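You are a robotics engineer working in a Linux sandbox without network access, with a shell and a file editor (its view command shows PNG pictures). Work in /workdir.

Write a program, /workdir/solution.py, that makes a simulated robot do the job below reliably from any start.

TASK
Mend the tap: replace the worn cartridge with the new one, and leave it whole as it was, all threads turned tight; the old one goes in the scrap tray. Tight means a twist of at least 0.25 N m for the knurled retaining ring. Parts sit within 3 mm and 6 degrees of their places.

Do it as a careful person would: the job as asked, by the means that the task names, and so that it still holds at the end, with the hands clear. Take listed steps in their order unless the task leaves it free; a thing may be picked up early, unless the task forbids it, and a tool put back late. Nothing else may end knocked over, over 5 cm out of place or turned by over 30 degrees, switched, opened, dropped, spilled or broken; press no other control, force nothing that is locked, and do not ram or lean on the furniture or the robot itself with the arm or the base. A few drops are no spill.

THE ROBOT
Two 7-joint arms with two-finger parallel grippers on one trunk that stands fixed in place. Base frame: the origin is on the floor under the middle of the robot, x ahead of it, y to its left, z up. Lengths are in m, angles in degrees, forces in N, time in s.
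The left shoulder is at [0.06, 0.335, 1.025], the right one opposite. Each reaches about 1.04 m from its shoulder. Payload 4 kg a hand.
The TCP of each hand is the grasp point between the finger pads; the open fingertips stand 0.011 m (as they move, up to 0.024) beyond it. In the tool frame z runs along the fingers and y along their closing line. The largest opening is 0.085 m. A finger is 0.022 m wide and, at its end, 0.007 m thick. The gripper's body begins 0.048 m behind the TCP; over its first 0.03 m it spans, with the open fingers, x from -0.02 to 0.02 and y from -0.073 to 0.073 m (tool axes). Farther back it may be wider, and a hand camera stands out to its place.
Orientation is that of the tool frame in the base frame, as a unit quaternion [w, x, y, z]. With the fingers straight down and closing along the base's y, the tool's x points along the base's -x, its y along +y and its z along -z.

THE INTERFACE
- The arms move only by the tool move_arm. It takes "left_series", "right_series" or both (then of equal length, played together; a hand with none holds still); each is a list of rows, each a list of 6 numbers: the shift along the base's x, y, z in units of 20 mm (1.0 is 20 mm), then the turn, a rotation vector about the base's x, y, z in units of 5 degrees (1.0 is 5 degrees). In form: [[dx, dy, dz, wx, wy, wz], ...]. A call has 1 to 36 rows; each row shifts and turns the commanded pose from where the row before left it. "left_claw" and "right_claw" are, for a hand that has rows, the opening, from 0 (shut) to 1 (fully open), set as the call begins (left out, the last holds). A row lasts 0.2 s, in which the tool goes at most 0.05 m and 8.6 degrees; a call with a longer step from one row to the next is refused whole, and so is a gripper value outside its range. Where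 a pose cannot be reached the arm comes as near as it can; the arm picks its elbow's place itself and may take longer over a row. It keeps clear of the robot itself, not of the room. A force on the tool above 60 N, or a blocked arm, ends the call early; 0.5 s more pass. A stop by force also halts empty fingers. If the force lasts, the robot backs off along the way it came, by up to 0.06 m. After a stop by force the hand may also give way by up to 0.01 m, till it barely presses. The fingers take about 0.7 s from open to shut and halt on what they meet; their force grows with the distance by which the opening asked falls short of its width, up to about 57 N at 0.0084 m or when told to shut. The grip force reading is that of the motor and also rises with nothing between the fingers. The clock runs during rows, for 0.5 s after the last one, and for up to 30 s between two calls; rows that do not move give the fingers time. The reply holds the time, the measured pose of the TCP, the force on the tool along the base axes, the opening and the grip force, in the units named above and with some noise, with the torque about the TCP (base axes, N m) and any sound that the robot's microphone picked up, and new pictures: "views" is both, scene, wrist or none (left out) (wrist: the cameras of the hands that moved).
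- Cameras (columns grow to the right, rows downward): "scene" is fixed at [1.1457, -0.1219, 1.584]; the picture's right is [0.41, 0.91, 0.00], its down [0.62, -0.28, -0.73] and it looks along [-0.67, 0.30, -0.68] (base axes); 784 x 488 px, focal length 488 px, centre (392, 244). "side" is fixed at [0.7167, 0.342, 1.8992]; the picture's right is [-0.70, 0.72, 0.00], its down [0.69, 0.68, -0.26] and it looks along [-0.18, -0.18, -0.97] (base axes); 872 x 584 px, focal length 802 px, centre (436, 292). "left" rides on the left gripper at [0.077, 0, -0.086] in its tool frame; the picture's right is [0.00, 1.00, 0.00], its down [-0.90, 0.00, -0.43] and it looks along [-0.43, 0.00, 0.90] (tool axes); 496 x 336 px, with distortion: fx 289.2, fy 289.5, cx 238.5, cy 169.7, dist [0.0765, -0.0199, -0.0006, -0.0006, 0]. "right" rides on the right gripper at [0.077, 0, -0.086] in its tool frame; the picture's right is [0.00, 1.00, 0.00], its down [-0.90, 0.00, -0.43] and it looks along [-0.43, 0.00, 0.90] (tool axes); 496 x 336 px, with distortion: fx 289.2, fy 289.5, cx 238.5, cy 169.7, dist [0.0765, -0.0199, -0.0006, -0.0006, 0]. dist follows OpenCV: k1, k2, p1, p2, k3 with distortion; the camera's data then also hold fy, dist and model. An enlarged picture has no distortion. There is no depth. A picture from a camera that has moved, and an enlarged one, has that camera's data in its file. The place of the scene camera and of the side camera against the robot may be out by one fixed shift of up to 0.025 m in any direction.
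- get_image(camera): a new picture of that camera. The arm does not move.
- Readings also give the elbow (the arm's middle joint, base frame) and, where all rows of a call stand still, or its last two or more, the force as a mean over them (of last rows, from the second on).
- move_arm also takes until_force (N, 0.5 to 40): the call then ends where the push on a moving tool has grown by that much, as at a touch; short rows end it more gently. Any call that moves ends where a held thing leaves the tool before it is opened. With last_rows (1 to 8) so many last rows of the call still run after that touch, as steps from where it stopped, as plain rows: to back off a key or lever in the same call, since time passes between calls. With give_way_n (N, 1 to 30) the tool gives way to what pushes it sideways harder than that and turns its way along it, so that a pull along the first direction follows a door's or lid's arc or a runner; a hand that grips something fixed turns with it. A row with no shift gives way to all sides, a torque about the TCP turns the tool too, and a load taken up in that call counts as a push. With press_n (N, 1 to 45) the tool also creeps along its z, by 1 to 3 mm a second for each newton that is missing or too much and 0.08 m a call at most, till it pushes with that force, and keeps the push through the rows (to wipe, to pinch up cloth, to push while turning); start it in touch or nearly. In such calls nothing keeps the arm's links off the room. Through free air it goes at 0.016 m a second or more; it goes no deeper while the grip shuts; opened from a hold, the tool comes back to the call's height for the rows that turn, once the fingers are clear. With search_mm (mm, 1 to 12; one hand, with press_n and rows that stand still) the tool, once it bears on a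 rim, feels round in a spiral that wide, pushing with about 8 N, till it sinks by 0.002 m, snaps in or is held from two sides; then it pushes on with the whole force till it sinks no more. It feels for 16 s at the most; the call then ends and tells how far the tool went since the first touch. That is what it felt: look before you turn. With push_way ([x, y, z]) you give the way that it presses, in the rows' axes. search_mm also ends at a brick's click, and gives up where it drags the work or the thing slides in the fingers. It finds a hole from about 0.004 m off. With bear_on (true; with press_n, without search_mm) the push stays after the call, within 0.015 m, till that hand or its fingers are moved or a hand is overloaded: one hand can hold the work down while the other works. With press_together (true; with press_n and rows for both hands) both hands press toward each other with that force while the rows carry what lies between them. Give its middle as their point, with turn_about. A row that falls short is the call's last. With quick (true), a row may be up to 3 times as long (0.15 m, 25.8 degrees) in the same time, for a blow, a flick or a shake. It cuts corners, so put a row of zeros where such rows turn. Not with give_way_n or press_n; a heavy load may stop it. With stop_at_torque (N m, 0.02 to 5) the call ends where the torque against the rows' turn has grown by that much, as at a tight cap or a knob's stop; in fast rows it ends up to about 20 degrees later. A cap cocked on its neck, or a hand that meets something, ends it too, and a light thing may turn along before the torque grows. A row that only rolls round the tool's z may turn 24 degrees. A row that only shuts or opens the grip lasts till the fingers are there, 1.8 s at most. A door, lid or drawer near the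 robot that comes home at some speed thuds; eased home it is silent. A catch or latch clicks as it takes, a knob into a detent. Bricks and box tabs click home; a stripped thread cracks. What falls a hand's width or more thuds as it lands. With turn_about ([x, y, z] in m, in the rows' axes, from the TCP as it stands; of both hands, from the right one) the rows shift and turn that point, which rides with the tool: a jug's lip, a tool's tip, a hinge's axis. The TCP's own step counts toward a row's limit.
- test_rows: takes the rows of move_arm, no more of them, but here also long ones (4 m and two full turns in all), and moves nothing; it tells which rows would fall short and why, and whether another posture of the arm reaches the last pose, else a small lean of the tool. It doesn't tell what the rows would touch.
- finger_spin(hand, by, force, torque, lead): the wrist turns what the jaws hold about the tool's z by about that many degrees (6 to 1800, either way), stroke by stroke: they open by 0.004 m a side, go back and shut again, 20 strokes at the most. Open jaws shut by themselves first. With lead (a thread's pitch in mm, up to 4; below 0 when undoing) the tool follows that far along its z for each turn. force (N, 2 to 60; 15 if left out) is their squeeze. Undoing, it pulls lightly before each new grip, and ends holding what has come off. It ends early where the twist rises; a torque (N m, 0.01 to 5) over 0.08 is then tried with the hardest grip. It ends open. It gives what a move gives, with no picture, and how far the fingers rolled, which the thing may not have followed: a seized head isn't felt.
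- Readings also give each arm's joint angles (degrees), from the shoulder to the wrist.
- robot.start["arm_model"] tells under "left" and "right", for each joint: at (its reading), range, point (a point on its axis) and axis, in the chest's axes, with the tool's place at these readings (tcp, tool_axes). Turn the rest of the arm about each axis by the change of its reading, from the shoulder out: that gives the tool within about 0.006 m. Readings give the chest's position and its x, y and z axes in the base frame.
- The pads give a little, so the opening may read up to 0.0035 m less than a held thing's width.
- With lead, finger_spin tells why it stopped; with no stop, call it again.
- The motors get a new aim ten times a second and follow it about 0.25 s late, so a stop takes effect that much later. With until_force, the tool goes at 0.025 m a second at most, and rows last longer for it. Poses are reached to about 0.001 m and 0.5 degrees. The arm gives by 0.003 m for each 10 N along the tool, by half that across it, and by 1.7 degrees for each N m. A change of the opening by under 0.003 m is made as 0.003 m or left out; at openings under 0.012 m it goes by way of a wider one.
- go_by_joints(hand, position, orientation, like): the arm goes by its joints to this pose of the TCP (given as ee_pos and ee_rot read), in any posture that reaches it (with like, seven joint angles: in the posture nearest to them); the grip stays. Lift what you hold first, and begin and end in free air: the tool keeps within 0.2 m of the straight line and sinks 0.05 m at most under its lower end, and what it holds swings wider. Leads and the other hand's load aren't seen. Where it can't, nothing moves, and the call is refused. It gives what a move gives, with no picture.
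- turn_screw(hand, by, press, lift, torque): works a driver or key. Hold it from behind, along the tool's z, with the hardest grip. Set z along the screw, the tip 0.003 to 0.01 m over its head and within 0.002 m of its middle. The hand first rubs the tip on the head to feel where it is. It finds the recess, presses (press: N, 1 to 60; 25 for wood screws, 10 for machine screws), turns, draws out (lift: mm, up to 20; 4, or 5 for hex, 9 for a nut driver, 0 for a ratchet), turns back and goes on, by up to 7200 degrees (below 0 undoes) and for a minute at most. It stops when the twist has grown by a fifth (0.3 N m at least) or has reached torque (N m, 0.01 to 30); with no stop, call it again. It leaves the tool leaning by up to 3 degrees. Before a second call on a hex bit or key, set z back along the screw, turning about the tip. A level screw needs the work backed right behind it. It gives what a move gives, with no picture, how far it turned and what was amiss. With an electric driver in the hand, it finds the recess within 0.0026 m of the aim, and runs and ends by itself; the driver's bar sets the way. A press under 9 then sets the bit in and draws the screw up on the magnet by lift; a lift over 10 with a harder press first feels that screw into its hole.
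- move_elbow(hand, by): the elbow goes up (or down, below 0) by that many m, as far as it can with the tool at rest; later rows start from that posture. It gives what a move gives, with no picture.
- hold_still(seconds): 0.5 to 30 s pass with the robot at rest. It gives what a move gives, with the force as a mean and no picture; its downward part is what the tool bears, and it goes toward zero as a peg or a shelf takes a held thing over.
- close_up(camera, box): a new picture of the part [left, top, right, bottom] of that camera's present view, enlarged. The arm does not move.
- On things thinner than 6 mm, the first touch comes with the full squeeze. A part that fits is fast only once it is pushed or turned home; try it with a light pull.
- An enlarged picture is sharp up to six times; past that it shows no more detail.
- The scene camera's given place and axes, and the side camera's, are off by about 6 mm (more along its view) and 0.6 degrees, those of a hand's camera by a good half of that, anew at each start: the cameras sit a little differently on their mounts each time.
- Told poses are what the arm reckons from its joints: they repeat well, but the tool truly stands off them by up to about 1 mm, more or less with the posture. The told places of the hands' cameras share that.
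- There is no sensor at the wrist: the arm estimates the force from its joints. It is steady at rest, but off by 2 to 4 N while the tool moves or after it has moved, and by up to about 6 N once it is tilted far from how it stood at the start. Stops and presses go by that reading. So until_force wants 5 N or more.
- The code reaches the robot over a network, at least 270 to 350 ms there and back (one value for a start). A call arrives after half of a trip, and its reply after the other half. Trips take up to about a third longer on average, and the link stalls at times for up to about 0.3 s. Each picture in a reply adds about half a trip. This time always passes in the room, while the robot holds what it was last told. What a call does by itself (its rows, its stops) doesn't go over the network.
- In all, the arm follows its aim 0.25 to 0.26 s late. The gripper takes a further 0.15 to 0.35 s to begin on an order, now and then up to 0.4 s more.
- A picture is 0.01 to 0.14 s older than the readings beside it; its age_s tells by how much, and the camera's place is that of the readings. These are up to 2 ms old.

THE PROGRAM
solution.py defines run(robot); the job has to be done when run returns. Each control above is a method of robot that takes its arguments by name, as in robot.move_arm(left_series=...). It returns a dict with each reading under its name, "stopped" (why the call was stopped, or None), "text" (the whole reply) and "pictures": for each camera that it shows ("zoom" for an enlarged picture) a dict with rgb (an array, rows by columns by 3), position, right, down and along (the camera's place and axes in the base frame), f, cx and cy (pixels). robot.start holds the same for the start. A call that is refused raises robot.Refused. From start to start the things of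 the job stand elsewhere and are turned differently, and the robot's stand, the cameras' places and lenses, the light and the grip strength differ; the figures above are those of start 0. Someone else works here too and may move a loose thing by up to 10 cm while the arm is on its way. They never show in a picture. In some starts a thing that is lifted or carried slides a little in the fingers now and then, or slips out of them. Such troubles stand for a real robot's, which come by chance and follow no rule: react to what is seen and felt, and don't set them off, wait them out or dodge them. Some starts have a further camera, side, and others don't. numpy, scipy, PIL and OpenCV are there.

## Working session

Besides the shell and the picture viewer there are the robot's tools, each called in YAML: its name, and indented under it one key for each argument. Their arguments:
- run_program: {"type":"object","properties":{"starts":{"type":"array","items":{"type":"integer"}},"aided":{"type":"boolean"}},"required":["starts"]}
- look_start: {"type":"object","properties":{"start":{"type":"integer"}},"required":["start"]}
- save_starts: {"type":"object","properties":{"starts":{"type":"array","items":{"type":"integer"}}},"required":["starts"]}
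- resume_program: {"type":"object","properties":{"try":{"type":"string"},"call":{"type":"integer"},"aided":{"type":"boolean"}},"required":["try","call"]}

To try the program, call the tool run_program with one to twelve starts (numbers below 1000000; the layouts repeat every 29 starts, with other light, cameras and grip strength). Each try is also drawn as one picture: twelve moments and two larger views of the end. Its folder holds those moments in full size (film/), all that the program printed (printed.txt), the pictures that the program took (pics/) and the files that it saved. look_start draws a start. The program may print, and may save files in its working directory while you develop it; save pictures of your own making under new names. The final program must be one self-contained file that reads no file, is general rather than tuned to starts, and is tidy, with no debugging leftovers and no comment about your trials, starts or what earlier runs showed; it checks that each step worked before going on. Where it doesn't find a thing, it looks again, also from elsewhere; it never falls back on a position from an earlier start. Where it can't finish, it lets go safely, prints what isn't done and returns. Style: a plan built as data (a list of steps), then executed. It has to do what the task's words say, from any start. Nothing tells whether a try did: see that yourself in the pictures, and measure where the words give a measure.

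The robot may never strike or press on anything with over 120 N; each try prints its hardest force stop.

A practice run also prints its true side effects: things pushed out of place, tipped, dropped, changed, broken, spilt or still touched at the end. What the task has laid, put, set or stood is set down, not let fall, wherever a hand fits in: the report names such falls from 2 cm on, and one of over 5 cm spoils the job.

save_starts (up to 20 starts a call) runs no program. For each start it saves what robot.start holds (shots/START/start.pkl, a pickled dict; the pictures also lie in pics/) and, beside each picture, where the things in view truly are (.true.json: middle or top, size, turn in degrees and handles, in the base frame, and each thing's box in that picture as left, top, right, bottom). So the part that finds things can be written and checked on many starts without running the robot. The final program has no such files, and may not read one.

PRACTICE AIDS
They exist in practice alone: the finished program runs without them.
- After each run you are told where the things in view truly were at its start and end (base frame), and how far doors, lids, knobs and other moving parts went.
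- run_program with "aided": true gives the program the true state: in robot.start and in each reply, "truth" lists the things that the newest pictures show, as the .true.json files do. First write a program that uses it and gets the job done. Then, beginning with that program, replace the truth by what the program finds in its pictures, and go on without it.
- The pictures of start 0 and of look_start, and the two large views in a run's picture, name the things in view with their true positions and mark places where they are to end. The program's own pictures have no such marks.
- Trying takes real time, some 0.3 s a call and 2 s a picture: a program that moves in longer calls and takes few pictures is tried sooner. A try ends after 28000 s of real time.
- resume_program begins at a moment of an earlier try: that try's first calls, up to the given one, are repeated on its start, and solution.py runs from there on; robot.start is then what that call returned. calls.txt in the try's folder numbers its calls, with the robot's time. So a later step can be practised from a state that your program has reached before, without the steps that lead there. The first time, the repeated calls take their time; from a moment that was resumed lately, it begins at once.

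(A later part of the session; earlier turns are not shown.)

```bash
cd /workdir && cat dev/p1.py dev/p2.py
```

```text
"""Mend the tap: strip it, scrap the worn cartridge, fit the new one and build it up again.

The arm nearer to the tap does the work, guided by its hand camera. Things are placed by fitting
their known outlines to the edges in its pictures, and every fit or set-down is ended by touch.
Lengths are in m, angles in degrees, and poses are 4 x 4 matrices in the base frame.
"""
import functools
import itertools
import re
from dataclasses import dataclass, replace

import cv2
import numpy as np
from scipy.optimize import least_squares
from scipy.spatial.transform import Rotation


class Trouble(Exception):
    """A step did not work; it may be tried again."""


class Slip(Trouble):
    """The held part has left the fingers."""


# ---------------------------------------------------------------- geometry

UP = np.array([0.0, 0.0, 1.0])
FINGERS_DOWN = np.diag([-1.0, 1.0, -1.0])
norm, inverse = np.linalg.norm, np.linalg.inv


def wrap(angle):
    return (angle + 180) % 360 - 180


def heading(angle):
    angle = np.radians(angle)
    return np.stack([np.cos(angle), np.sin(angle), 0 * angle], -1)


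def bearing(vector):
    return np.degrees(np.arctan2(vector[..., 1], vector[..., 0]))


def turn(vector):
    return Rotation.from_rotvec(vector, degrees=True).as_matrix()


def turn_between(start, end):
    return Rotation.from_matrix(end @ start.T).as_rotvec(degrees=True)


def frame(position=(0, 0, 0), axes=np.eye(3)):
    position, axes = np.asarray(position, float), np.asarray(axes, float)
    pose = np.zeros(np.broadcast_shapes(position.shape[:-1], axes.shape[:-2]) + (4, 4))
    pose[..., :3, :3], pose[..., :3, 3], pose[..., 3, 3] = axes, position, 1
    return pose


def upright(position, yaw=0.0):
    return frame(position, turn(np.multiply.outer(yaw, UP)))


def nudged(pose, change):
    """The pose, shifted and turned along its own axes by six numbers."""
    return pose @ frame(change[..., :3], turn(change[..., 3:]))


def shifted(pose, change):
    """The pose, shifted and turned along the base's axes by six numbers."""
    return frame(spot(pose) + change[..., :3], turn(change[..., 3:]) @ pose[:3, :3])


def raised(pose, height):
    return frame(height * UP) @ pose


def spot(pose):
    return pose[:3, 3].copy()


def yaw_of(pose):
    return bearing(pose[:3, 0])


def tilt_of(pose):
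    return np.degrees(np.arccos(np.clip(pose[2, 2], -1, 1)))


def is_standing(pose):
    return tilt_of(pose) < 45


def apart(pose, other):
    return norm(spot(pose)[:2] - spot(other)[:2])


def carried(pose, points):
    return np.asarray(points) @ np.swapaxes(pose[..., :3, :3], -1, -2) + pose[..., None, :3, 3]


def point_of(pose, height):
    """The point at a height on a pose's own axis."""
    return spot(pose) + height * pose[:3, 2]


def grid(*ranges):
    return np.stack(np.meshgrid(*ranges, indexing="ij"), -1).reshape(-1, len(ranges)).astype(float)


def span(half, step):
    return np.arange(-round(half / step), round(half / step) + 1) * step


def widened(box, margin):
    return np.add(box, [-margin, margin, -margin, margin])


def inside(points, box):
    x, y = points[..., 0], points[..., 1]
    return (x > box[0]) & (x < box[1]) & (y > box[2]) & (y < box[3])


# ---------------------------------------------------------------- shapes

class Shape:
    """The edges that a thing shows, in its own frame: z is its axis, the origin is at its foot.

    rims are level circles (radius, height, y of the middle). lines are straight edges (start, end, sign),
    brighter to their left with sign 1, darker with -1, either with 0. bars are cylinders (start, end,
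    radius); so are rods, but those only take up room and hide what lies behind them.
    """

    GAP = 0.002

    def __init__(self, rims=(), bars=(), lines=(), rods=()):
        self.rims, self.lines = list(rims), list(lines)
        self.bars, self.rods = ([(np.array(start, float), np.array(end, float), radius) for start, end, radius in kind]
                                for kind in (bars, [*rods, *bars]))
        rows = [np.zeros((0, 7))] + [self.line(*line) for line in lines]
        for radius, height, y in rims:
            angles = np.linspace(0, 360, max(12, int(6.3 * radius / self.GAP)), endpoint=False)
            rows.append(np.c_[radius * heading(angles) + [0, y, height], heading(angles + 90), 0 * angles])
        self.edges = np.concatenate(rows)
        self.points = np.concatenate([self.edges] + [row for eye in np.eye(3) for row in self.flanks(eye)])[:, :3]

    def line(self, start, end, sign):
        along = np.subtract(end, start)
        count = max(2, int(norm(along) / self.GAP))
        points = start + np.outer(np.arange(0.5, count) / count, along)
        return np.c_[points, np.tile([*along / norm(along), sign], (count, 1))]

    def flanks(self, eye):
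        """The lines along which the sight from eye grazes the bars."""
        for start, end, radius in self.bars:
            axis = (end - start) / norm(end - start)
            aside = np.cross(axis, eye - start)
            share = radius / max(norm(aside), 1e-9)
            for side in (-1, 1) if share < 0.5 else ():
                offset = share * (side * np.sqrt(1 - share ** 2) * aside + share * np.cross(aside, axis))
                yield self.line(start + offset, end + offset, 0)

    def outline(self, eye):
        """Points, tangents and signs of the edges that are in sight from eye."""
        rows = np.concatenate([self.edges, *self.flanks(eye)])
        rows = rows[~self.hides(rows[:, :3], eye)]
        return rows[:, :3], rows[:, 3:6], rows[:, 6]

    def hides(self, points, eye):
        hidden = np.zeros(len(points), bool)
        for start, end, radius in self.rods:
            length = norm(end - start)
            axis = (end - start) / length
            offset, ray = points - start, eye - points
            level, rise = offset @ axis, ray @ axis + 1e-9
            enter, leave = np.sort(np.clip([-level / rise, (length - level) / rise], 0, 1), 0)
            offset, ray = offset - np.outer(level, axis), ray - np.outer(rise, axis)
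            nearest = np.clip(-(offset * ray).sum(1) / ((ray * ray).sum(1) + 1e-12), enter, leave)
            hidden |= (leave - enter > 1e-3) & (norm(offset + nearest[:, None] * ray, axis=1) < radius - 3e-4)
        return hidden


def drum(radius, low, high):
    return low * UP, high * UP, radius


def rectangle(box, height, sign):
    left, right, low, high = box
    corners = np.array([[left, low, height], [right, low, height], [right, high, height], [left, high, height]])
    return [(corners[k - 1], corners[k], sign) for k in range(4)]


@dataclass(frozen=True, eq=False)
class Part:
    """A part of the tap. Heights on the tap are those of the part's foot over the bench."""
    name: str
    shape: Shape
    width: float  # between the fingers
    tips: float  # how high over its foot the fingertips take it when it stands
    seat: float  # on the tap, when home
    proud: float  # how much higher it may rest when it is only set on
    free: float  # on the tap, where it hangs clear of all that is under it
    falls: tuple  # roll and pitch of each way in which it can lie when it has fallen over
    waist: float  # where along its axis the pads take it then
    floor: float  # and how far the fingertips stay over what it lies on

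    def sunk(self):
        """Its shape on the tap, whose body hides what is down in the bore."""
        body = drum(0.021, -self.seat, BORE_TOP - self.seat)
        return Shape(self.shape.rims, self.shape.bars, rods=self.shape.rods + [body])

    def middle(self, pose):
        return carried(pose, self.shape.points).mean(-2)

    def lowest(self, pose):
        return min(pose[2, 3], carried(pose, self.shape.points)[:, 2].min())

    def resting(self, axes):
        """The pose with these axes in which it rests on the origin."""
        pose = frame(axes=axes)
        return frame(-np.r_[self.middle(pose)[:2], self.lowest(pose)], axes)


HUB_RIMS = [(0.0161, 0.034, 0), (0.0201, 0.0299, 0), (0.0026, 0.0341, -0.004), (0.0026, 0.0341, 0.004)]
LEVER = [((0.02, y, 0.03), (0.0585, y, 0.03), 0.004) for y in (-0.0035, 0.0035, 0)]
HANDLE = Part("handle", Shape(HUB_RIMS + [(0.0202, 0, 0)], rods=LEVER[2:], bars=[
                  drum(0.0201, 0, 0.0299), *LEVER[:2], ((0.058, -0.005, 0.03), (0.058, 0.005, 0.03), 0.004)]),
              width=0.0392, tips=0.004, seat=0.124, proud=0.004, free=0.159,
              falls=((90, 11), (-90, 11), (180, 0)), waist=0.008, floor=0.014)
RING = Part("ring", Shape([(0.0251, 0.0195, 0), (0.0127, 0.0195, 0), (0.0254, 0, 0), (0.0228, 0, 0)],
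                          [drum(0.0253, 0, 0.018)]),
            width=0.0495, tips=0.0025, seat=0.102, proud=0.007, free=0.159,
            falls=((90, 0), (180, 0)), waist=0.013, floor=0.0025)
WORN = Part("worn cartridge", Shape([(0.0175, z, 0) for z in (0.003, 0.007, 0.035)]
                                    + [(0.0121, z, 0) for z in (0.043, 0.048, 0.0522)] + [(0.0034, 0.0705, 0)],
                                    [drum(0.0175, 0, 0.035), drum(0.0121, 0.035, 0.0522), drum(0.0046, 0.053, 0.069)]),
            width=0.024, tips=0.040, seat=0.078, proud=0.004, free=0.130,
            falls=((90, 0),), waist=0.049, floor=0.0025)
NEW = replace(WORN, name="new cartridge")
PITCH, BORE_TOP = 0.0015, 0.112

# The tap's x axis is its spout; it stands on a dark plate that bears a white label.
PLATE, LABEL, PLATE_TOP = (-0.0855, 0.0855, -0.0553, 0.0855), (-0.0757, 0.0757, 0.0321, 0.0809), 0.012
TAP_RODS = [drum(0.026, 0, 0.122), ((0.02, 0, 0.075), (0.187, 0, 0.113), 0.014)]
TAP = Shape(lines=rectangle(LABEL, PLATE_TOP, 1) + rectangle(PLATE, 0.0095, -1),
            rods=TAP_RODS + [drum(0.02, 0.1, 0.154), ((0.02, 0, 0.151), (0.064, 0, 0.151), 0.01)])
WHOLE_TAP = Shape(rims=[(radius, HANDLE.seat + height, y) for radius, height, y in HUB_RIMS],
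                  lines=TAP.lines, rods=TAP.rods)
TRAY, TRAY_FLOOR = (-0.06, 0.06, -0.05, 0.05), 0.004


# ---------------------------------------------------------------- pictures

class View:
    """A picture with its camera. mount is the live correction of a hand camera's told pose."""

    def __init__(self, picture, mount=np.zeros(6), tool=None, opening=0.0):
        self.picture, self.mount, self.tool = picture, mount, tool
        self.rgb = picture["rgb"].astype(np.float32)
        self.told = frame(picture["position"], np.column_stack([picture[k] for k in ("right", "down", "along")]))
        self.smooth = cv2.GaussianBlur(np.sqrt(self.rgb + 4) * 16, (0, 0), 0.8)
        self.clear = np.ones(self.rgb.shape[:2], np.float32)
        if tool is not None:
            for side, block in itertools.product((-1, 1), finger_blocks(opening)):
                corners = self.project(carried(tool, grid(*block) * [1, side, 1]))
                cv2.fillConvexPoly(self.clear, cv2.convexHull(corners.round().astype(np.int32)), 0)

    @property
    def pose(self):
        return nudged(self.told, self.mount)

    def shows(self, points):
        return sample(self.clear, self.project(np.atleast_2d(points))) > 0.99

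    def grain(self):
        """The direction of the edge at each pixel, as a vector of twice its angle, short where it is faint."""
        soft = cv2.GaussianBlur(self.smooth, (0, 0), 0.7)
        across, down = (cv2.Sobel(soft, cv2.CV_32F, *order) / 8 for order in ((1, 0), (0, 1)))
        xx, yy, xy = (across * across).mean(2), (down * down).mean(2), (across * down).mean(2)
        return np.dstack([xx - yy, 2 * xy]) * (self.clear / (xx + yy + 12))[..., None]

    def project(self, points):
        pose, lens = self.pose, self.picture
        x, y, depth = np.moveaxis((points - pose[:3, 3]) @ pose[:3, :3], -1, 0)
        x, y = x / np.maximum(depth, 0.005), y / np.maximum(depth, 0.005)
        if lens.get("dist") is not None:
            k1, k2, p1, p2, k3 = lens["dist"]
            r2 = np.minimum(x * x + y * y, 2.0)
            gain = 1 + r2 * (k1 + r2 * (k2 + r2 * k3))
            x, y = (x * gain + 2 * p1 * x * y + p2 * (r2 + 2 * x * x),
                    y * gain + 2 * p2 * x * y + p1 * (r2 + 2 * y * y))
        return np.stack([lens["f"] * x + lens["cx"], lens.get("fy", lens["f"]) * y + lens["cy"]], -1) - 0.5

    def scale(self, point):
        """Pixels to the metre at a point."""
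        return self.picture["f"] / max((point - spot(self.pose)) @ self.pose[:3, 2], 0.02)

    def normals(self, points, tangents):
        """The pixels of edge points and their unit normals, toward the edges' left as seen from above."""
        pixels = self.project(points)
        along = self.project(points + 1e-4 * tangents) - pixels
        return pixels, along[..., ::-1] * [1, -1] / (norm(along, axis=-1, keepdims=True) + 1e-12)

    def from_above(self, centre, half, step):
        """The picture laid onto the level square about centre: its points, colours and where it is known."""
        side = span(half, step)
        points = (centre + grid(side, side, [0])).reshape(len(side), len(side), 3)
        return points, sample(self.rgb, self.project(points)), self.shows(points)


def fingertips(opening):
    """How far the fingertips stand beyond the TCP."""
    return 0.0243 - 1.85 * opening ** 2


def finger_blocks(opening):
    """The x, y and z ranges, in tool axes, of the boxes that one finger and its knuckle fill."""
    inner = opening / 2
    return [((-0.012, 0.012), (inner, inner + 0.010), (-0.03, fingertips(opening) + 0.001)),
            ((-0.016, 0.016), (inner + 0.006, inner + 0.02), (-0.04, fingertips(opening) - 0.028)),
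            ((-0.020, 0.020), (inner + 0.006, 0.075), (-0.05, -0.03))]


def sample(image, pixels):
    """The image at these pixels; zero outside it."""
    shape = pixels.shape[:-1] + image.shape[2:]
    if not pixels.size:
        return np.zeros(shape, np.float32)
    flat = pixels.reshape(-1, pixels.shape[-2], 2).astype(np.float32)
    return cv2.remap(image, flat, None, cv2.INTER_LINEAR).reshape(shape)


def seen_outline(view, shape, pose):
    return shape.outline(spot(inverse(pose) @ view.pose))


def find_edges(view, shape, pose, reach):
    """For each outline point in sight: the point, the edge found within reach of it, its normal and weight."""
    points, tangents, signs = seen_outline(view, shape, pose)
    pixels, normals = view.normals(carried(pose, points), tangents @ pose[:3, :3].T)
    reach = max(reach * view.scale(spot(pose)), 2.0)
    steps = span(reach + 1, 0.5)
    probes = pixels[:, None] + steps[:, None] * normals[:, None]
    sideways = normals[:, None, ::-1] * [1, -1]
    profile = sum(sample(view.smooth, probes + k * sideways) for k in (-1, 0, 1)) / 3
    slope = np.gradient(profile, 0.5, axis=1)
    strength = np.where(signs[:, None] == 0, norm(slope, axis=2) / 1.73, signs[:, None] * slope.mean(2))
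    before, middle, after = strength[:, :-2], strength[:, 1:-1], strength[:, 2:]
    peaks = (middle > before) & (middle >= after) & (middle > 1.5)
    worth = peaks * np.sqrt(np.abs(middle)) * np.exp(-(steps[1:-1] / reach) ** 2)
    rows, peak = np.arange(len(points)), worth.argmax(1)
    before, middle, after = before[rows, peak], middle[rows, peak], after[rows, peak]
    shift = steps[1:-1][peak] + 0.25 * (after - before) / np.maximum(2 * middle - before - after, 1e-6)
    found = worth[rows, peak] > 0
    weight = found * np.abs(middle) / (np.abs(middle) + 4)
    keep = sample(view.clear, probes[:, np.abs(steps) <= 2]).min(1) > 0.99
    return points[keep], (pixels + (found * shift)[:, None] * normals)[keep], normals[keep], weight[keep]


def misses(view, pose, edges):
    points, pixels, normals, _ = edges
    return ((view.project(carried(pose, points)) - pixels) * normals).sum(1)


def refine(views, shape, start, play, reaches=(0.003, 0.002, 0.001, 0.001), mount_play=None):
    """Fit a pose to the edges, and give it with the share of the outline that lies on one.

    play says how far the pose may be out, along and about the base's axes. With mount_play the
    correction of the camera's mount is fitted too.
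    """
    mount = views[0].mount
    values = np.zeros(6) if mount_play is None else np.r_[np.zeros(6), mount / mount_play]

    def apply(values):
        if mount_play is not None:
            mount[:] = values[6:] * mount_play
        return shifted(start, values[:6] * play)

    def errors(values):
        pose = apply(values)
        gaps = np.concatenate([misses(view, pose, found) for view, found in zip(views, edges)])
        return np.r_[weights * gaps / np.sqrt(1 + np.abs(gaps) / slack + (gaps / slack) ** 2 / 4), values]

    for reach in reaches:
        edges = [find_edges(view, shape, apply(values), reach) for view in views]
        weights = np.concatenate([found[3] for found in edges]) * 2
        slack = max(0.5, reach * views[0].scale(spot(start)) / 2)
        values = least_squares(errors, values, max_nfev=8).x
    pose = apply(values)
    on_edge = np.concatenate([
        (found[3] > 0) & (np.abs(misses(view, pose, found)) < 0.6 + view.scale(spot(pose)) / 8000)
        for view, found in zip(views, edges)])
    return pose, on_edge.sum() / max(len(on_edge), 40)


def agreement(view, pixels, normals):
    """How well outlines, given by their pixels and normals, run along the edges in the picture: -1 to 1."""
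    x, y = np.moveaxis(normals, -1, 0)
    along = (sample(view.grain, pixels) * np.stack([x * x - y * y, 2 * x * y], -1)).sum((-2, -1))
    return along / np.maximum(sample(view.clear, pixels).sum(-1), 0.8 * pixels.shape[-2])


def best_of(view, shape, poses):
    """Of poses that lie close together, the one whose outline runs best along the edges, with its score."""
    points, tangents, _ = seen_outline(view, shape, poses[len(poses) // 2])
    scores = agreement(view, *view.normals(carried(poses, points), tangents @ np.swapaxes(poses[:, :3, :3], 1, 2)))
    return scores.max(), poses[scores.argmax()]


def slide(view, shape, pose, half, step=0.002):
    """Slide a pose, level, by up to half to where its outline fits best, and give it with its score."""
    points, tangents, _ = seen_outline(view, shape, pose)
    points, shifts = carried(pose, points[::2]), grid(span(half, step), span(half, step), [0])
    pixels, normals = view.normals(points, tangents[::2] @ pose[:3, :3].T)
    moves = view.project(points.mean(0) + shifts) - view.project(points.mean(0))
    scores = agreement(view, pixels.astype(np.float32) + moves[:, None].astype(np.float32), normals.astype(np.float32))
    return scores.max(), frame(shifts[scores.argmax()]) @ pose


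def spun(view, shape, pose, half, step):
    """The pose, turned about its own axis by up to half to where it fits best."""
    return best_of(view, shape, pose @ upright(0 * UP, span(half, step)))[1]


def merit(views, shape, start, play, reaches):
    """Fit a pose, and rate it by both the place and the direction of the edges."""
    pose, _ = refine(views, shape, start, np.array(play), reaches)
    pose, share = refine(views, shape, spun(views[0], shape, pose, 6, 0.5), np.array(play), (0.0005,))
    return (share + np.mean([best_of(view, shape, pose[None])[0] for view in views])) / 2, pose


def best(fits):
    """Of pairs of a score and a pose, the one that scores highest."""
    return max(fits, key=lambda fit: fit[0])


def ranked(fits, count):
    """The poses of the best fits."""
    return [pose for _, pose in sorted(fits, key=lambda fit: -fit[0])[:count]]


def match_tap(view, centre, half, step=0.003):
    """The score and the pose at which plate and label fit best, on the bench within half of centre."""
    margin = round(0.125 / step)
    points, rgb, known = view.from_above(centre + PLATE_TOP * UP, half + margin * step, step)
    level = cv2.GaussianBlur(np.log(rgb[..., 0] + 10), (0, 0), 0.9)
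    slope = np.dstack(np.gradient(level)) * cv2.erode(known.astype(np.float32), np.ones((5, 5)))[..., None]
    slope /= norm(slope, axis=2, keepdims=True) + 0.05
    edges, tangents, signs = Shape(lines=TAP.lines).outline(UP)
    fits = []
    for yaw in range(0, 360, 5):
        template = np.zeros((2 * margin + 1, 2 * margin + 1, 2), np.float32)
        cells = np.round(edges @ turn(yaw * UP).T / step).astype(int) + margin
        np.add.at(template, (cells[:, 0], cells[:, 1]), (signs[:, None] * tangents @ turn((yaw + 90) * UP).T)[:, :2])
        scores = cv2.matchTemplate(slope, template, cv2.TM_CCORR) / len(edges)
        row, column = np.unravel_index(scores.argmax(), scores.shape)
        fits.append((scores.max(), upright(points[row + margin, column + margin] - PLATE_TOP * UP, yaw)))
    return best(fits)


def is_red(rgb):
    return rgb[..., 0] > 1.7 * rgb[..., 1:].max(-1) + 8


def is_blue(rgb):
    return rgb[..., 2] > np.maximum(1.5 * rgb[..., 0], 1.2 * rgb[..., 1]) + 6


def patches(view, colour, centre, half, shorter, longer, step=0.002):
    """Poses of the patches of a colour, level with centre, whose sides lie within the given ranges."""
    points, rgb, known = view.from_above(centre, half, step)
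    mask = cv2.morphologyEx((colour(rgb) & known).astype(np.uint8), cv2.MORPH_CLOSE, np.ones((4, 4)))
    mask = cv2.morphologyEx(mask, cv2.MORPH_OPEN, np.ones((5, 5)))
    found = []
    for contour in cv2.findContours(mask, cv2.RETR_EXTERNAL, cv2.CHAIN_APPROX_SIMPLE)[0]:
        corners = points[0, 0] + step * np.c_[cv2.boxPoints(cv2.minAreaRect(contour))[:, ::-1], np.zeros(4)]
        short, long = sorted([corners[1] - corners[0], corners[2] - corners[1]], key=norm)
        if (shorter[0] < norm(short) < shorter[1] and longer[0] < norm(long) < longer[1]
                and cv2.contourArea(contour) * step ** 2 > 0.55 * norm(short) * norm(long)):
            found.append(upright(corners.mean(0), bearing(long)))
    return sorted(found, key=lambda pose: norm(spot(pose) - centre))


def tray_patches(view, ground, half):
    found = patches(view, is_red, ground + 0.02 * UP, half, (0.088, 0.135), (0.108, 0.16))
    return [raised(pose, -0.02) for pose in found]


def blue_patches(view, ground, half):
    found = patches(view, is_blue, ground + 0.028 * UP, half, (0.02, 0.05), (0.025, 0.1))
    return [raised(pose, -0.028) for pose in found]


def colour_fits(view, part, pose):
    """The new cartridge is blue, and no other part is."""
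    points = carried(pose, 0.015 * heading(np.arange(0, 360, 15)) + 0.034 * UP)
    pixels = view.project(points[view.shows(points)])
    return len(pixels) > 4 and (is_blue(sample(view.rgb, pixels)).mean() > 0.35) == (part is NEW)


def guesses_at(view, part, centre):
    """The likeliest poses of a part that rests in any of its ways near a point."""
    for roll, pitch in ((0, 0), *part.falls):
        pose = part.resting(turn([0, pitch, 0]) @ turn([roll, 0, 0]))
        sectors = np.arange(0, 360, 6).reshape(6, -1) if part is HANDLE or roll == 90 else [[0]]
        yield from ranked([best([slide(view, part.shape, upright(centre, yaw) @ pose, 0.03) for yaw in yaws])
                           for yaws in sectors], 3)


def guesses_over(view, part, seat):
    """The likeliest poses of a part that is caught on the tap, higher than its seat or askew."""
    poses = shifted(seat, grid([0], [0], np.arange(0, 0.04, 0.004), span(20, 10), span(20, 10), [0]))
    for pose in ranked([slide(view, part.sunk, pose, 0.008, 0.001) for pose in poses], 3):
        yield spun(view, part.sunk, pose, 180, 3)


def held_pose(view, close, part, expected):
    """The score and the pose of a held part, which may have slid down and swung between the pads."""
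    pad = view.tool @ frame((fingertips(part.width) - 0.007) * UP)
    slides = grid(span(0.005, 0.001), [0], span(0.007, 0.001) + 0.004, [0], [0], [0])
    guesses = [best_of(view, part.shape, nudged(pad, slides + [0, 0, 0, 0, swing, 0]) @ inverse(pad) @ expected)
               for swing in span(21, 3)]
    fits = [merit([close], part.shape, start, [0.001, 0.001, 0.001, 1.5, 1.5, 1.5], (0.0015, 0.001, 0.0005))
            for start in [expected] + ranked(guesses, 3)]
    return max(fits, key=lambda fit: fit[0] - 3 * norm(spot(fit[1]) - spot(expected)))
```

```bash
cd /workdir && cat dev/p3.py
```

```text
# ---------------------------------------------------------------- arms

FULL_OPENING = 0.085
GIVE = 1.7  # degrees that the arm gives for each N m
STILL = [0.0] * 6


def attitude(yaw, lean=(0, 0, 0)):
    """Fingers down, turned by yaw and then leant; the camera stands on the side opposite to yaw."""
    return turn(lean) @ turn(yaw * UP) @ FINGERS_DOWN


def leant(yaw, lean):
    """The attitude at a yaw, leant about the closing line so that the fingers point to the camera's side."""
    return attitude(yaw, lean * heading(yaw + 90))


def yaw_and_lean(pose):
    hinge = np.cross(-UP, pose[:3, 2])
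    lean = hinge / max(norm(hinge), 1e-9) * np.degrees(np.arctan2(norm(hinge), -pose[2, 2]))
    return bearing(turn(-lean) @ pose[:3, 1]) - 90, lean


class Linkage:
    """An arm's joints, to tell which poses it reaches with its elbow up."""

    def __init__(self, start, name):
        model, chest = start["arm_model"][name], frame(start["chest position"], np.transpose(start["chest axes"]))
        self.rest, self.limits = np.array(model["at"], float), np.array(model["range"], float)
        self.points = carried(chest, model["point"])
        self.axes = np.array(model["axis"]) @ chest[:3, :3].T
        self.axes /= norm(self.axes, axis=1, keepdims=True)
        self.tool = chest @ frame(model["tcp"], Rotation.from_matrix(np.transpose(model["tool_axes"])).as_matrix())
        _, points, axes = self.chain(np.zeros(7))
        self.shoulder, self.swing, self.roll = points[1], np.sign(axes[0, 2]), np.sign(axes[6, 2])

    def chain(self, angles):
        pose, points, axes = np.eye(4), [], []
        for point, axis, spin in zip(self.points, self.axes, turn(self.axes * (angles - self.rest)[:, None])):
            points.append(pose[:3, :3] @ point + pose[:3, 3])
            axes.append(pose[:3, :3] @ axis)
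            pose = pose @ frame(point - spin @ point, spin)
        return pose @ self.tool, np.array(points), np.array(axes)

    def azimuth(self, point):
        return bearing(point - self.shoulder)

    def twist(self, pose):
        """How far the wrist is turned from its middle, where the camera is on the far side."""
        return wrap(yaw_and_lean(pose)[0] - self.azimuth(spot(pose)) - 180)

    def posture(self, goal):
        """Joint angles for a pose, with the elbow bent and no joint near its stop, or None."""
        low, high = self.limits[:, 0] + 5, self.limits[:, 1] - 5
        angles = np.array([self.swing * self.azimuth(spot(goal)), 30, 0, 60, 0, 90, -self.roll * self.twist(goal)])
        for _ in range(30):
            angles = np.clip(angles, low, high)
            pose, points, axes = self.chain(angles)
            error = np.r_[spot(goal) - spot(pose), 0.3 * np.radians(turn_between(pose[:3, :3], goal[:3, :3]))]
            if norm(error) < 3e-4:
                return angles if angles[3] > 14 else None
            effect = np.r_[np.cross(axes, spot(pose) - points).T, 0.3 * axes.T] * [1, 1, 0, 1, 1, 1, 1]
            change = np.degrees(effect.T @ np.linalg.solve(effect @ effect.T + 1e-4 * np.eye(6), error))
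            angles = angles + change * min(1, 20 / np.abs(change).max())
        return None


class Arm:
    """One arm with its gripper and camera. aim is the pose that it was last told to take."""

    def __init__(self, robot, name):
        self.robot, self.name, self.reply = robot, name, robot.start
        self.linkage = Linkage(robot.start, name)
        self.aim = self.pose
        self.mount = np.zeros(6)
        self.sounds = []

    def reading(self, name):
        return np.array(self.reply[f"{self.name}_{name}"])

    @property
    def pose(self):
        return frame(self.reading("ee_pos"), Rotation.from_quat(np.roll(self.reading("ee_rot"), -1)).as_matrix())

    @property
    def opening(self):
        return float(self.reading("width"))

    @property
    def torque(self):
        """The torque on the tool about the vertical: the mean of what is read and of what the arm's give tells."""
        return (self.reading("wrist_torque")[2] + turn_between(self.aim[:3, :3], self.pose[:3, :3])[2] / GIVE) / 2

    def note(self, reply, aim=None):
        """Keep a reply's readings and sounds, and tell why its call was stopped."""
        self.reply = reply
        self.aim = self.pose if aim is None or reply["stopped"] or "out of reach" in reply["text"] else aim
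        for line in reply["text"].splitlines():
            if line.startswith("heard:"):
                self.sounds += re.findall("snap|pop", line)
        if "left the tool" in reply["text"]:
            raise Slip("it slipped out of the fingers")
        return reply["stopped"]

    def play(self, rows, opening=None, **options):
        rows, aim = np.array(rows, float), self.aim
        for row in rows:
            aim = frame(spot(aim) + 0.02 * row[:3], turn(5 * row[3:]) @ aim[:3, :3])
        options[f"{self.name}_series"] = rows.tolist()
        if opening is not None:
            options[f"{self.name}_claw"] = float(min(opening / FULL_OPENING, 1.0))
        return self.note(self.robot.move_arm(**options), None if "press_n" in options else aim)

    def grip(self, opening):
        self.play([STILL], opening)

    def shift(self, rise=0.0, yaw=0.0, rows=1, **options):
        """Rise and turn from the present aim, and let the tool settle."""
        return self.play([[0, 0, rise / 0.02 / rows, 0, 0, yaw / 5 / rows]] * rows + [STILL], **options)

    def spin(self, **options):
        return self.note(self.robot.finger_spin(hand=self.name, **options))

    def go(self, goal, pace, opening=None, **options):
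        """Play the rows to goal, turning the wrist the way its joint allows; tell why they were stopped."""
        start, linkage = self.aim, self.linkage
        (yaw, lean), (_, end_lean) = yaw_and_lean(start), yaw_and_lean(goal)
        twist = -linkage.roll * self.reading("joint angles")[6]
        twist += wrap(linkage.twist(start) - twist)
        swing = linkage.twist(goal) - twist + wrap(linkage.azimuth(spot(goal)) - linkage.azimuth(spot(start)))
        way = spot(goal) - spot(start)
        count = int(np.ceil(max(1, norm(way) / pace, np.hypot(swing, norm(end_lean - lean)) / 8)))
        axes = [attitude(yaw + swing * t, lean + (end_lean - lean) * t) for t in np.linspace(0, 1, count + 1)]
        rows = [np.r_[way / count / 0.02, turn_between(a, b) / 5] for a, b in zip(axes, axes[1:])] + [STILL]
        for first in range(0, len(rows), 36):
            stopped = self.play(rows[first:first + 36], opening, **options)
            if stopped:
                return stopped
        return None

    def move(self, goal, opening=None, pace=0.03, slack=0.004):
        """Go straight to a pose through free air, or to within slack of it."""
        if np.allclose(goal, self.aim, atol=1e-4) and (opening is None or abs(opening - self.opening) < 0.002):
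            return
        for _ in range(3):
            stopped = self.go(goal, pace, opening)
            if stopped:
                raise Trouble(f"the arm was stopped: {stopped}")
            if norm(spot(self.pose) - spot(goal)) < 0.002 and norm(turn_between(self.pose[:3, :3], goal[:3, :3])) < 1.2:
                return
            self.aim = self.pose
        if norm(spot(self.pose) - spot(goal)) > slack:
            raise Trouble("the arm does not get to its pose")

    def feel_to(self, goal, pace=0.002):
        """Go slowly toward a pose; tell whether something was met on the way."""
        return bool(self.go(goal, pace, until_force=7))

    def swing_to(self, goal):
        """Go to a pose by the joints, into the posture with the elbow up."""
        angles = self.linkage.posture(goal)
        if angles is None:
            raise Trouble("the pose is out of reach")
        quaternion = np.roll(Rotation.from_matrix(goal[:3, :3]).as_quat(), 1)
        stopped = self.note(self.robot.go_by_joints(hand=self.name, position=spot(goal).tolist(),
                                                    orientation=quaternion.tolist(), like=angles.tolist()))
        if stopped:
            raise Trouble(f"the arm was stopped: {stopped}")

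    def lift_elbow(self):
        """Bring the elbow back up if long turns of the wrist have swung it aside."""
        if abs(self.reading("joint angles")[2]) > 45:
            self.note(self.robot.move_elbow(hand=self.name, by=0.2))

    def rest(self):
        """Stand the hand high at its own side, with the camera toward the work."""
        side = np.sign(self.linkage.shoulder[1])
        self.swing_to(frame([0.30, 0.50 * side, 1.24], leant(-55 * side, -20)))

    def view(self, picture):
        return View(picture, self.mount, self.pose, self.opening)

    def look(self):
        return self.view(self.robot.get_image(camera=self.name)["pictures"][self.name])

    def enlarge(self, view, point, half):
        """An enlarged picture of what lies within half of a point in the present view."""
        size = np.array(view.rgb.shape[1::-1])
        reach = np.clip(half * view.scale(point) * size / size[1], size / 12, size / 2)
        middle = np.clip(view.project(point), reach, size - reach)
        box = np.r_[middle - reach, middle + reach].astype(int).tolist()
        return self.view(self.robot.close_up(camera=self.name, box=box)["pictures"]["zoom"])
```

```bash
cd /workdir && sed -n 1,430p dev/p4.py
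```

```text
# ---------------------------------------------------------------- room on the bench

class Ground:
    """A map of where the bench is bare wood, round the tap. Each view has a vote on what it shows."""
    HALF, STEP = 0.42, 0.002

    def __init__(self, tap, views):
        self.centre = spot(tap)
        maps = [view.from_above(self.centre, self.HALF, self.STEP) for view in views]
        self.points = maps[0][0]
        local = carried(inverse(tap), self.points)
        self.under_tap = inside(local, widened(PLATE, 0.006)) | inside(local, (0, 0.19, -0.014, 0.014))
        self.border = inside(local, widened(PLATE, 0.035)) & ~inside(local, widened(PLATE, 0.012))
        samples = np.concatenate([rgb[known & self.border & (rgb.max(2) < 250)] for _, rgb, known in maps])
        self.wood = np.median(self.yellowness(samples))
        self.votes = self.to_thing = self.to_brink = np.zeros(self.border.shape)
        self.busy = np.zeros(self.border.shape, bool)

    @staticmethod
    def yellowness(rgb):
        return np.log((rgb[..., 1] + 10) / (rgb[..., 2] + 10))

    def read(self, view, rods):
        """A view on the map: its colours, where it is not hidden by the rods, and where it shows sharp edges."""
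        _, rgb, known = view.from_above(self.centre, self.HALF, self.STEP)
        known[known] = ~Shape(rods=rods).hides(self.points[known], spot(view.pose))
        known = cv2.erode(known.astype(np.uint8), np.ones((9, 9))) > 0
        rgb = cv2.GaussianBlur(cv2.morphologyEx(rgb, cv2.MORPH_CLOSE, np.ones((3, 3))), (0, 0), 0.8)
        return rgb, known, norm(np.gradient(np.log(rgb[..., 2] + 10)), axis=0) > 0.11

    def add(self, view, rods):
        rgb, known, sharp = self.read(view, rods)
        yellow, glare = self.yellowness(rgb) - self.wood, rgb[..., 1] > 235
        thing = morph(sharp | (yellow > 0.15) | (yellow < -0.09) & ~glare, cv2.MORPH_CLOSE, 7)
        self.busy |= morph(sharp & known, cv2.MORPH_DILATE, 5)
        self.vote(known * np.where(thing, -1.1, np.where(glare, 0.3, 1.0)))

    def avoid(self, point):
        self.vote(-4 * (self.distances(point) < 0.03))

    def vote(self, votes):
        self.votes = np.clip(self.votes + votes, -2, 2)
        taken = morph((self.votes <= 0) | self.under_tap, cv2.MORPH_OPEN, 3)
        labels = cv2.connectedComponents(np.uint8(~taken))[1]
        bare = np.isin(labels, labels[self.border]) & ~taken
        wide = morph(bare, cv2.MORPH_OPEN, 9) | self.under_tap
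        bench = cv2.fillConvexPoly(np.uint8(wide), cv2.convexHull(cv2.findNonZero(np.uint8(wide))), 1)
        self.to_thing, self.to_brink = (
            self.STEP * cv2.distanceTransform(np.pad(np.uint8(mask), 1), cv2.DIST_L2, 5)[1:-1, 1:-1]
            for mask in (bare, bench))

    def distances(self, point):
        return norm((self.points - point)[..., :2], axis=2)

    def cells(self, points):
        cells = np.round((points - self.points[0, 0])[..., :2] / self.STEP).astype(int)
        return tuple(np.moveaxis(np.clip(cells, 0, len(self.points) - 1), -1, 0))

    def room(self, points):
        """How far it is from each point to the nearest thing on the bench, or to its edge."""
        return self.to_thing[self.cells(points)]

    def inland(self, points):
        """How far it is from each point to the bench's edge."""
        return self.to_brink[self.cells(points)]

    def harm(self, points, heights):
        """How bad it would be for a part to fall from these heights onto these points."""
        return heights * (1 + 40 * lack(self.room(points), 0.06)) + 25 * lack(self.inland(points), 0.04 + heights)

    def news(self, view, rods, near):
        """A few places where a view shows some thing, those first that are new to the map and near a point."""
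        _, known, sharp = self.read(view, rods)
        weight = np.where(self.busy, 0.15, 1) * np.exp(-self.distances(near) / 0.2) * (self.to_brink > 0)
        heat = cv2.GaussianBlur(known * sharp * weight, (0, 0), 0.013 / self.STEP)
        for _ in range(4):
            place = self.points[np.unravel_index(heat.argmax(), heat.shape)]
            if view.shows(place):
                sight = spot(view.pose) - place
                yield place + 0.018 * (sight / sight[2] - UP)
            heat[self.distances(place) < 0.05] = 0


def morph(mask, kind, size):
    return cv2.morphologyEx(np.uint8(mask), kind, cv2.getStructuringElement(cv2.MORPH_ELLIPSE, (size, size))) > 0


def lack(value, wanted):
    return np.maximum(wanted - value, 0)


def hand_balls(opening):
    """Middles and radii of balls that wrap the fingers, knuckles, body, camera and wrist, in tool axes."""
    half = [(0, opening / 2 + 0.005, 0.010, 0.012), (0, opening / 2 + 0.014, -0.018, 0.018), (0, 0.055, -0.055, 0.022),
            (0.08, 0.02, -0.095, 0.028)]
    balls = [(x, side * y, z, radius) for x, y, z, radius in half for side in (-1, 1)]
    balls = np.array(balls + [(0, 0, -0.09, 0.045), (0, 0, -0.15, 0.048), (0, 0, -0.21, 0.048)])
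    return balls[:, :3], balls[:, 3]


def distance_to_rod(points, start, end):
    share = np.clip((points - start) @ (end - start) / norm(end - start) ** 2, 0, 1)
    return norm(points - start - share[..., None] * (end - start), axis=-1)


def grasp_pose(part, pose, yaw, lean):
    """The tool's pose that takes a part with the ends of the pads."""
    axes, angle = leant(yaw, lean), np.radians(abs(lean))
    corner = 0.007 * np.cos(angle) + 0.011 * np.sin(angle)  # how far the fingertips reach under the grip
    if is_standing(pose):
        pad = point_of(pose, part.tips + corner)
    else:
        pad = point_of(pose, part.waist)
        pad[2] = max(pad[2], part.lowest(pose) + part.floor + corner)
    return frame(pad - (fingertips(part.width) - 0.007) * axes[:, 2], axes)


def setting_lean(in_hand):
    """The hand's lean that sets a part down as nearly upright as it can, and the quarter turns then left."""
    lean = np.degrees(np.arctan2(in_hand[0, 2], -in_hand[2, 2]))
    return next((wrap(lean + 90 * left), abs(left)) for left in (0, 1, -1, 2) if -40 < wrap(lean + 90 * left) < 58)


def backed_off(tool, distance):
    return tool @ frame(-distance * UP)


# ---------------------------------------------------------------- the job

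BENCH_GUESS = 0.85  # only to find the tap; its true height is measured there
TRAVEL = 0.215  # the height over the bench at which the empty hand's TCP goes about
LEVELS = np.array([0.06, 0.085, 0.115, 0.143, 0.165])  # and those at which a held part's foot may go
CLUTTER = 0.055  # how high the other things on the bench are taken to be
PLAY = 0.022  # how much wider than a part the fingers open
MOUNT_PLAY = np.array([0.003, 0.003, 0.003, 0.35, 0.35, 0.35])
HOME = 0.0022  # a part that is seen no higher than this over its home is home
TIGHT = 0.25  # N m


class Job:
    """What is known of the work, and the moves and looks that the steps are made of."""

    def __init__(self, robot):
        self.robot = robot
        self.arms = [Arm(robot, name) for name in ("left", "right")]
        self.arm = self.tap = self.tray = self.ground = None
        self.bench = BENCH_GUESS
        self.poses = {}  # where each part rests; for the held one, where it was taken from
        self.homes = {}  # how high over each seat its part was first seen: so it looks when it is home
        self.held = self.in_hand = None
        self.fallen = set()  # parts that have not been seen since they slipped
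        self.blocked = []  # grasps that have just failed

    def on_tap(self, height, yaw=None):
        return upright(point_of(self.tap, height), yaw_of(self.tap) if yaw is None else yaw)

    def is_on_tap(self, pose):
        return apart(pose, self.tap) < 0.02 and pose[2, 3] > self.bench + 0.06

    def is_seated(self, part, pose):
        return apart(pose, self.tap) < 0.003 and tilt_of(pose) < 6 and abs(self.over_seat(part, pose)) < 0.01

    def over_seat(self, part, pose):
        return pose[2, 3] - point_of(self.tap, part.seat)[2]

    def shape_of(self, part, pose):
        return part.sunk if self.is_on_tap(pose) else part.shape

    def rods(self, but=None):
        """The room that the tap and its parts take up, wherever they are."""
        things = [(self.tap, TAP_RODS)]
        things += [(self.arm.pose @ self.in_hand if part is self.held else pose, part.shape.rods)
                   for part, pose in self.poses.items() if part is not but]
        return [(*carried(pose, [start, end]), radius) for pose, rods in things for start, end, radius in rods]

    # ---- getting about

    def outward(self, pose):
        """The yaw at which the wrist is in the middle of its range, over a pose."""
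        return self.arm.linkage.azimuth(spot(pose)) + 180

    def reaches(self, *tools):
        """Whether the arm can take each of these poses, and rise from it."""
        linkage = self.arm.linkage
        return all(abs(linkage.twist(pose)) < 145 and linkage.posture(pose) is not None
                   for tool in tools for pose in (tool, raised(tool, 0.06)))

    def leaning(self, point, axes, place):
        """The first pose place(axes) that is within reach, with the tool leant ever more outward."""
        hinge = heading(self.arm.linkage.azimuth(point) - 90)
        for lean in [*range(0, 52, 4), -8, -16, -24]:
            pose = place(turn(lean * hinge) @ axes)
            if self.arm.linkage.posture(pose) is not None:
                return pose
        raise Trouble("the place is out of reach")

    def overhead(self, tool, height=TRAVEL):
        point = np.r_[spot(tool)[:2], self.bench + height]
        return self.leaning(point, tool[:3, :3], lambda axes: frame(point, axes))

    def facing(self, point, yaw, height=TRAVEL, lean=0):
        """A pose at a height over the bench, with the fingers pointing at a point."""
        drop = self.bench + height - point[2]
        return self.leaning(point, leant(yaw, lean), lambda axes: frame(point + axes[:, 2] * drop / axes[2, 2], axes))

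    def rise(self):
        """Go up to the height of travel, at first without turning the tool."""
        arm = self.arm
        height = arm.pose[2, 3] - self.bench
        if height < TRAVEL - 0.01:
            arm.move(self.overhead(arm.aim, min(height + 0.055, TRAVEL)), pace=0.012, slack=0.03)
        if height < TRAVEL - 0.065:
            arm.move(self.overhead(arm.aim), slack=0.02)

    def travel(self, tool, opening=None):
        """Go to a pose with the hand empty."""
        self.rise()
        self.arm.lift_elbow()
        self.arm.move(tool, opening)

    def headroom(self, points, lean):
        """How high over each point the held part's foot has to be, for it and the leaning hand to pass."""
        needed = np.where(self.ground.room(points) < 0.03, LEVELS[1], LEVELS[0])
        flare = np.tan(np.radians(min(lean + 28, 66)))
        for start, end, radius in self.rods(self.held):
            bulge = radius * norm((end - start)[:2]) / norm(end - start)
            for point in np.linspace(start, end, 6):
                gaps = np.maximum(norm((points - point)[..., :2], axis=-1) - radius - 0.065, 0)
                needed = np.maximum(needed, point[2] - self.bench + bulge + 0.015 - gaps / flare)
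        return needed

    def route(self, start, end, lean):
        """The corners of a way for the held part's foot that is low, over bare bench and far from its edge."""
        bends = (start + end) / 2 + grid(span(0.12, 0.02), span(0.12, 0.02), [0])
        heights = np.linspace(LEVELS[:, None], LEVELS, 16, axis=-1)
        legs = []  # the cost for each bend, each level at the leg's tip and each level at the bend
        for tip in start, end:
            path, height = np.linspace(tip, bends, 16, axis=1)[:, None, None], tip[2] - self.bench
            climbs = np.abs(LEVELS - height) * self.ground.harm(tip, (LEVELS + height) / 2)
            legs.append(norm((bends - tip)[:, None, None, :2], axis=-1) * self.ground.harm(path, heights).mean(-1)
                        + climbs[:, None] + 100 * lack(heights, self.headroom(path, lean)).max(-1))
        costs = legs[0].min(1) + legs[1].min(1)
        bend, level = np.unravel_index(costs.argmin(), costs.shape)
        first, last = (leg[bend, :, level].argmin() for leg in legs)
        return np.c_[np.array([start, bends[bend], end])[:, :2], LEVELS[[first, level, last]]]

    def carry(self, tool):
        """Bring the held part to over a pose of the tool."""
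        arm, ends = self.arm, (self.arm.aim, tool)
        hangs = [end[2, 3] - self.held.lowest(end @ self.in_hand) for end in ends]
        leans = [yaw_and_lean(end)[1] for end in ends]
        first, bend, last = self.route(*(spot(end) - hang * UP for end, hang in zip(ends, hangs)),
                                       max(map(norm, leans)))
        twist = np.mean([arm.linkage.twist(end) for end in ends])
        midway = frame(bend, attitude(self.outward(frame(bend)) + twist, np.mean(leans, 0)))
        arm.move(self.overhead(arm.aim, first[2] + hangs[0]), pace=0.012, slack=0.02)
        if apart(*ends) > 0.03:
            arm.move(self.overhead(midway, bend[2] + max(hangs)), pace=0.02, slack=0.02)
        arm.move(self.overhead(tool, last[2] + hangs[1]), pace=0.02)
        if arm.opening < self.held.width - 0.008:
            raise Slip("the fingers are empty")

    def crowding(self, tools, part):
        """How much the hand lacks of easy room on its way down to each of these poses."""
        middles, radii = hand_balls(part.width + PLAY)
        balls = carried(tools, middles)
        way = np.array([balls + lift * UP - back * tools[:, None, :3, 2]
                        for lift, back in ((0, 0), (0.04, 0), (0.08, 0), (0, 0.04), (0.04, 0.05), (0.08, 0.05))])
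        gaps = np.min([distance_to_rod(way, start, end) - radius for start, end, radius in self.rods(part)], (0, 1))
        gaps = (gaps - radii).min(-1)
        room = np.maximum(self.ground.room(balls), balls[..., 2] - self.bench - CLUTTER) - radii
        return (lack(gaps, 0.02) + 5 * lack(gaps, 0.004) + 100 * lack(gaps, -0.004)
                + 0.3 * lack(room, 0.012).sum(-1) + lack(room, 0).sum(-1))

    # ---- looking

    def look_at(self, point, yaw, height=TRAVEL, lean=0):
        self.travel(self.facing(point, yaw, height, lean), FULL_OPENING)
        return self.arm.look()

    def looks_round(self, point, yaw=None, widths=(0.14, 0.28)):
        """Views of a place: from above, from other sides, and then of the bench round it."""
        point = np.r_[point[:2], self.bench]
        middle = self.outward(frame(point))
        yield self.look_at(point, middle if yaw is None else yaw)
        for twist in (-70, 70):
            yield self.look_at(point, middle + twist, TRAVEL + 0.03)
        for width, way in itertools.product(widths, range(0, 360, 90)):
            aside = point + width * heading(yaw_of(self.tap) + way)
            if 0.33 < norm((aside - self.arm.linkage.shoulder)[:2]) < 0.88:
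                yield self.look_at(aside, self.outward(frame(aside)), TRAVEL + 0.06)

    def track_tap(self, view, half=0.0):
        """Follow the tap, which stands loose, by its plate; tell whether that was seen."""
        start = self.tap
        if half:
            guess = match_tap(view, spot(self.tap), half)[1]
            start = frame(spot(guess), turn(wrap(yaw_of(guess) - yaw_of(start)) * UP) @ start[:3, :3])
        pose, share = refine([view], TAP, start, np.array([0.003, 0.003, 0, 0, 0, 2]), (0.005, 0.003, 0.001, 0.001))
        if share < 0.6:
            return not half and self.track_tap(view, 0.12)
        for part, place in self.poses.items():
            if self.is_on_tap(place):
                self.poses[part] = pose @ inverse(self.tap) @ place
        self.tap = pose
        return True

    def enlarge(self, view, part, pose):
        return self.arm.enlarge(view, part.middle(pose), 0.055 if part is HANDLE else 0.04)

    def find(self, view, part, last, wanted=0.55):
        """Place a part that rests about as last says, from the present view; tell whether it does."""
        shape, seated = self.shape_of(part, last), self.is_seated(part, last)
        start = last if seated else slide(view, shape, last, 0.022, 0.001)[1]
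        if part is HANDLE or not is_standing(last):
            pivot = spot(start) if is_standing(last) else part.middle(start)
            start = best_of(view, shape, upright(pivot, span(12, 1)) @ frame(-pivot) @ start)[1]
        close = self.enlarge(view, part, start)
        play = [0.001, 0.001, 0.0001, 0, 0, 2] if tilt_of(last) < 3 else [0.001, 0.001, 0.0003, 1, 1, 2]
        if seated:
            heights = part.seat + np.arange(-0.002, 0.01, 0.0005)
            start = best_of(close, shape, upright([point_of(self.tap, z) for z in heights], yaw_of(start)))[1]
            play, wanted = [0.0002, 0.0002, 0.001, 0, 0, 2], 0.46
        score, pose = merit([close], shape, start, play, (0.002, 0.001))
        if score < wanted or not colour_fits(close, part, pose):
            return False
        if seated:
            self.homes.setdefault(part.seat, self.over_seat(part, pose))
        self.poses[part] = pose
        return True

    def fit_freely(self, closes, part, guess):
        score, pose = merit(closes, self.shape_of(part, guess), guess, [0.002, 0.002, 0.001, 2, 2, 3],
                            (0.003, 0.002, 0.001))
        return score * any(colour_fits(close, part, pose) for close in closes), pose

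    def sightings(self, view, part):
        """Where the present view may show a lost part: each place with its enlargement and its best poses."""
        last, seat, leads = self.poses[part], self.on_tap(part.seat), []
        if apart(last, seat) < 0.1 and view.shows(part.middle(seat)):
            leads.append((part.middle(seat), guesses_over(view, part, seat)))
        for place in self.ground.news(view, self.rods(part), spot(last)):
            local = carried(inverse(self.tap), place[None])[0]
            levels = [level for level, there in ((0, not inside(local, widened(PLATE, -0.02))),
                                                 (PLATE_TOP, inside(local, widened(PLATE, 0.02)))) if there]
            leads.append((place, [pose for level in levels for pose in guesses_at(view, part, place + level * UP)]))
        for place, guesses in leads:
            close = self.arm.enlarge(view, place + 0.015 * UP, 0.06)
            yield place, close, ranked([self.fit_freely([close], part, guess) for guess in guesses], 2)

    def locate(self, part, yaw=None):
        """Find a part where it was last, or else anywhere round there, where two views have to agree."""
        earlier = []
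        for index, view in enumerate(self.looks_round(part.middle(self.poses[part]), yaw)):
            if apart(view.tool, self.tap) < 0.1:
                self.track_tap(view)
            if index == 0 and part not in self.fallen and self.find(view, part, self.poses[part]):
                return self.poses[part]
            present = list(self.sightings(view, part))
            fits = [self.fit_freely([one[1], other[1]], part, guess) for one in present for other in earlier
                    if norm(one[0] - other[0]) < 0.045 for guess in one[2] + other[2]]
            earlier += present
            if fits and best(fits)[0] > max(0.62 - 0.02 * index, 0.5):
                self.fallen.discard(part)
                self.poses[part] = best(fits)[1]
                self.ground.add(view, self.rods())
                return self.poses[part]
        raise Trouble(f"the {part.name} is not to be seen")

    def inspect(self, part):
        """How much higher than home a part stands on the tap."""
        pose = self.locate(part)
        if not self.is_seated(part, pose):
            raise Trouble(f"the {part.name} does not sit on the tap")
        return self.over_seat(part, pose) - self.homes.get(part.seat, 0)

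    def find_tray(self):
        for view in self.looks_round(spot(self.tray)):
            found = tray_patches(view, spot(self.tray), 0.26)
            if found:
                self.tray = found[0]
                return view
        raise Trouble("the scrap tray is not to be seen")

    def tray_cover(self, view):
        """The share of the tray's floor, as far as a view can show it, that is not red."""
        points, rgb, known = view.from_above(point_of(self.tray, 0.015), 0.07, 0.002)
        floor = known & inside(carried(inverse(self.tray), points), widened(TRAY, -0.012))
        hidden = Shape(rods=self.rods() if self.held else ()).hides(points[floor], spot(view.pose))
        return (~is_red(rgb[floor][~hidden])).sum() / max((~hidden).sum(), 1)

    # ---- taking and letting go

    def tool_for(self, pose):
        """The tool's pose that brings the held part to a pose."""
        return pose @ inverse(self.in_hand)

    def grasps(self, part, pose):
        """Yaws and leans at which the fingers can take a part, each with a cost."""
        yaws = dict.fromkeys(self.outward(pose) + np.arange(-120, 121, 20), 0)
        if is_standing(pose):
            if part is HANDLE:  # on the flats of its hub, best with the lever under the camera
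                yaws = {yaw_of(pose) + side * angle: cost for side in (-1, 1)
                        for angle, cost in ((168.75, 0), (146.25, 0.004), (11.25, 0.008), (33.75, 0.012))}
            return [(yaw, lean, cost + 0.0012 * abs(lean)) for yaw, cost in yaws.items() for lean in range(-30, 42, 6)]
        if part is HANDLE or tilt_of(pose) < 135:
            line = yaw_of(pose) if part is HANDLE else bearing(pose[:3, 2]) + 90
            yaws = line - 90, line + 90
        if part is WORN:  # it may lie in the tray as it lies now
            return [(yaw, lean, 0.0012 * abs(lean)) for yaw in yaws for lean in range(-30, 42, 6)]
        return [(yaw, lean, 0.0001 * abs(lean) + 0.05 * setting_lean(leant(yaw, lean).T @ pose[:3, :3])[1])
                for yaw in yaws for lean in range(-38, 57, 4)]

    def choose_grasp(self, part, pose):
        """The yaw and the lean of a grasp that is clear of other things and brings the part on its way."""
        options = np.array(self.grasps(part, pose))
        tools = np.array([grasp_pose(part, pose, yaw, lean) for yaw, lean, _ in options])
        costs = options[:, 2] + 0.00005 * np.abs(wrap(options[:, 0] - self.outward(pose)))
        costs += sum(0.05 * (np.abs(tools - tool).max((1, 2)) < 0.3) for tool in self.blocked)
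        if not self.is_on_tap(pose):
            costs += self.crowding(tools, part)
        goal = raised(self.tray, TRAY_FLOOR) if part is WORN else self.on_tap(part.seat)
        order = np.argsort(costs)[:(costs < 0.6).sum()]
        for direct, index in itertools.product((part is WORN or is_standing(pose), False), order):
            yaw, lean, _ = options[index]
            goal_yaw = yaw + yaw_of(goal) - yaw_of(pose) if part is HANDLE else self.outward(goal)
            at_goal = [grasp_pose(part, goal, goal_yaw, lean)] if direct else []
            if self.reaches(tools[index], backed_off(tools[index], 0.06), *at_goal):
```

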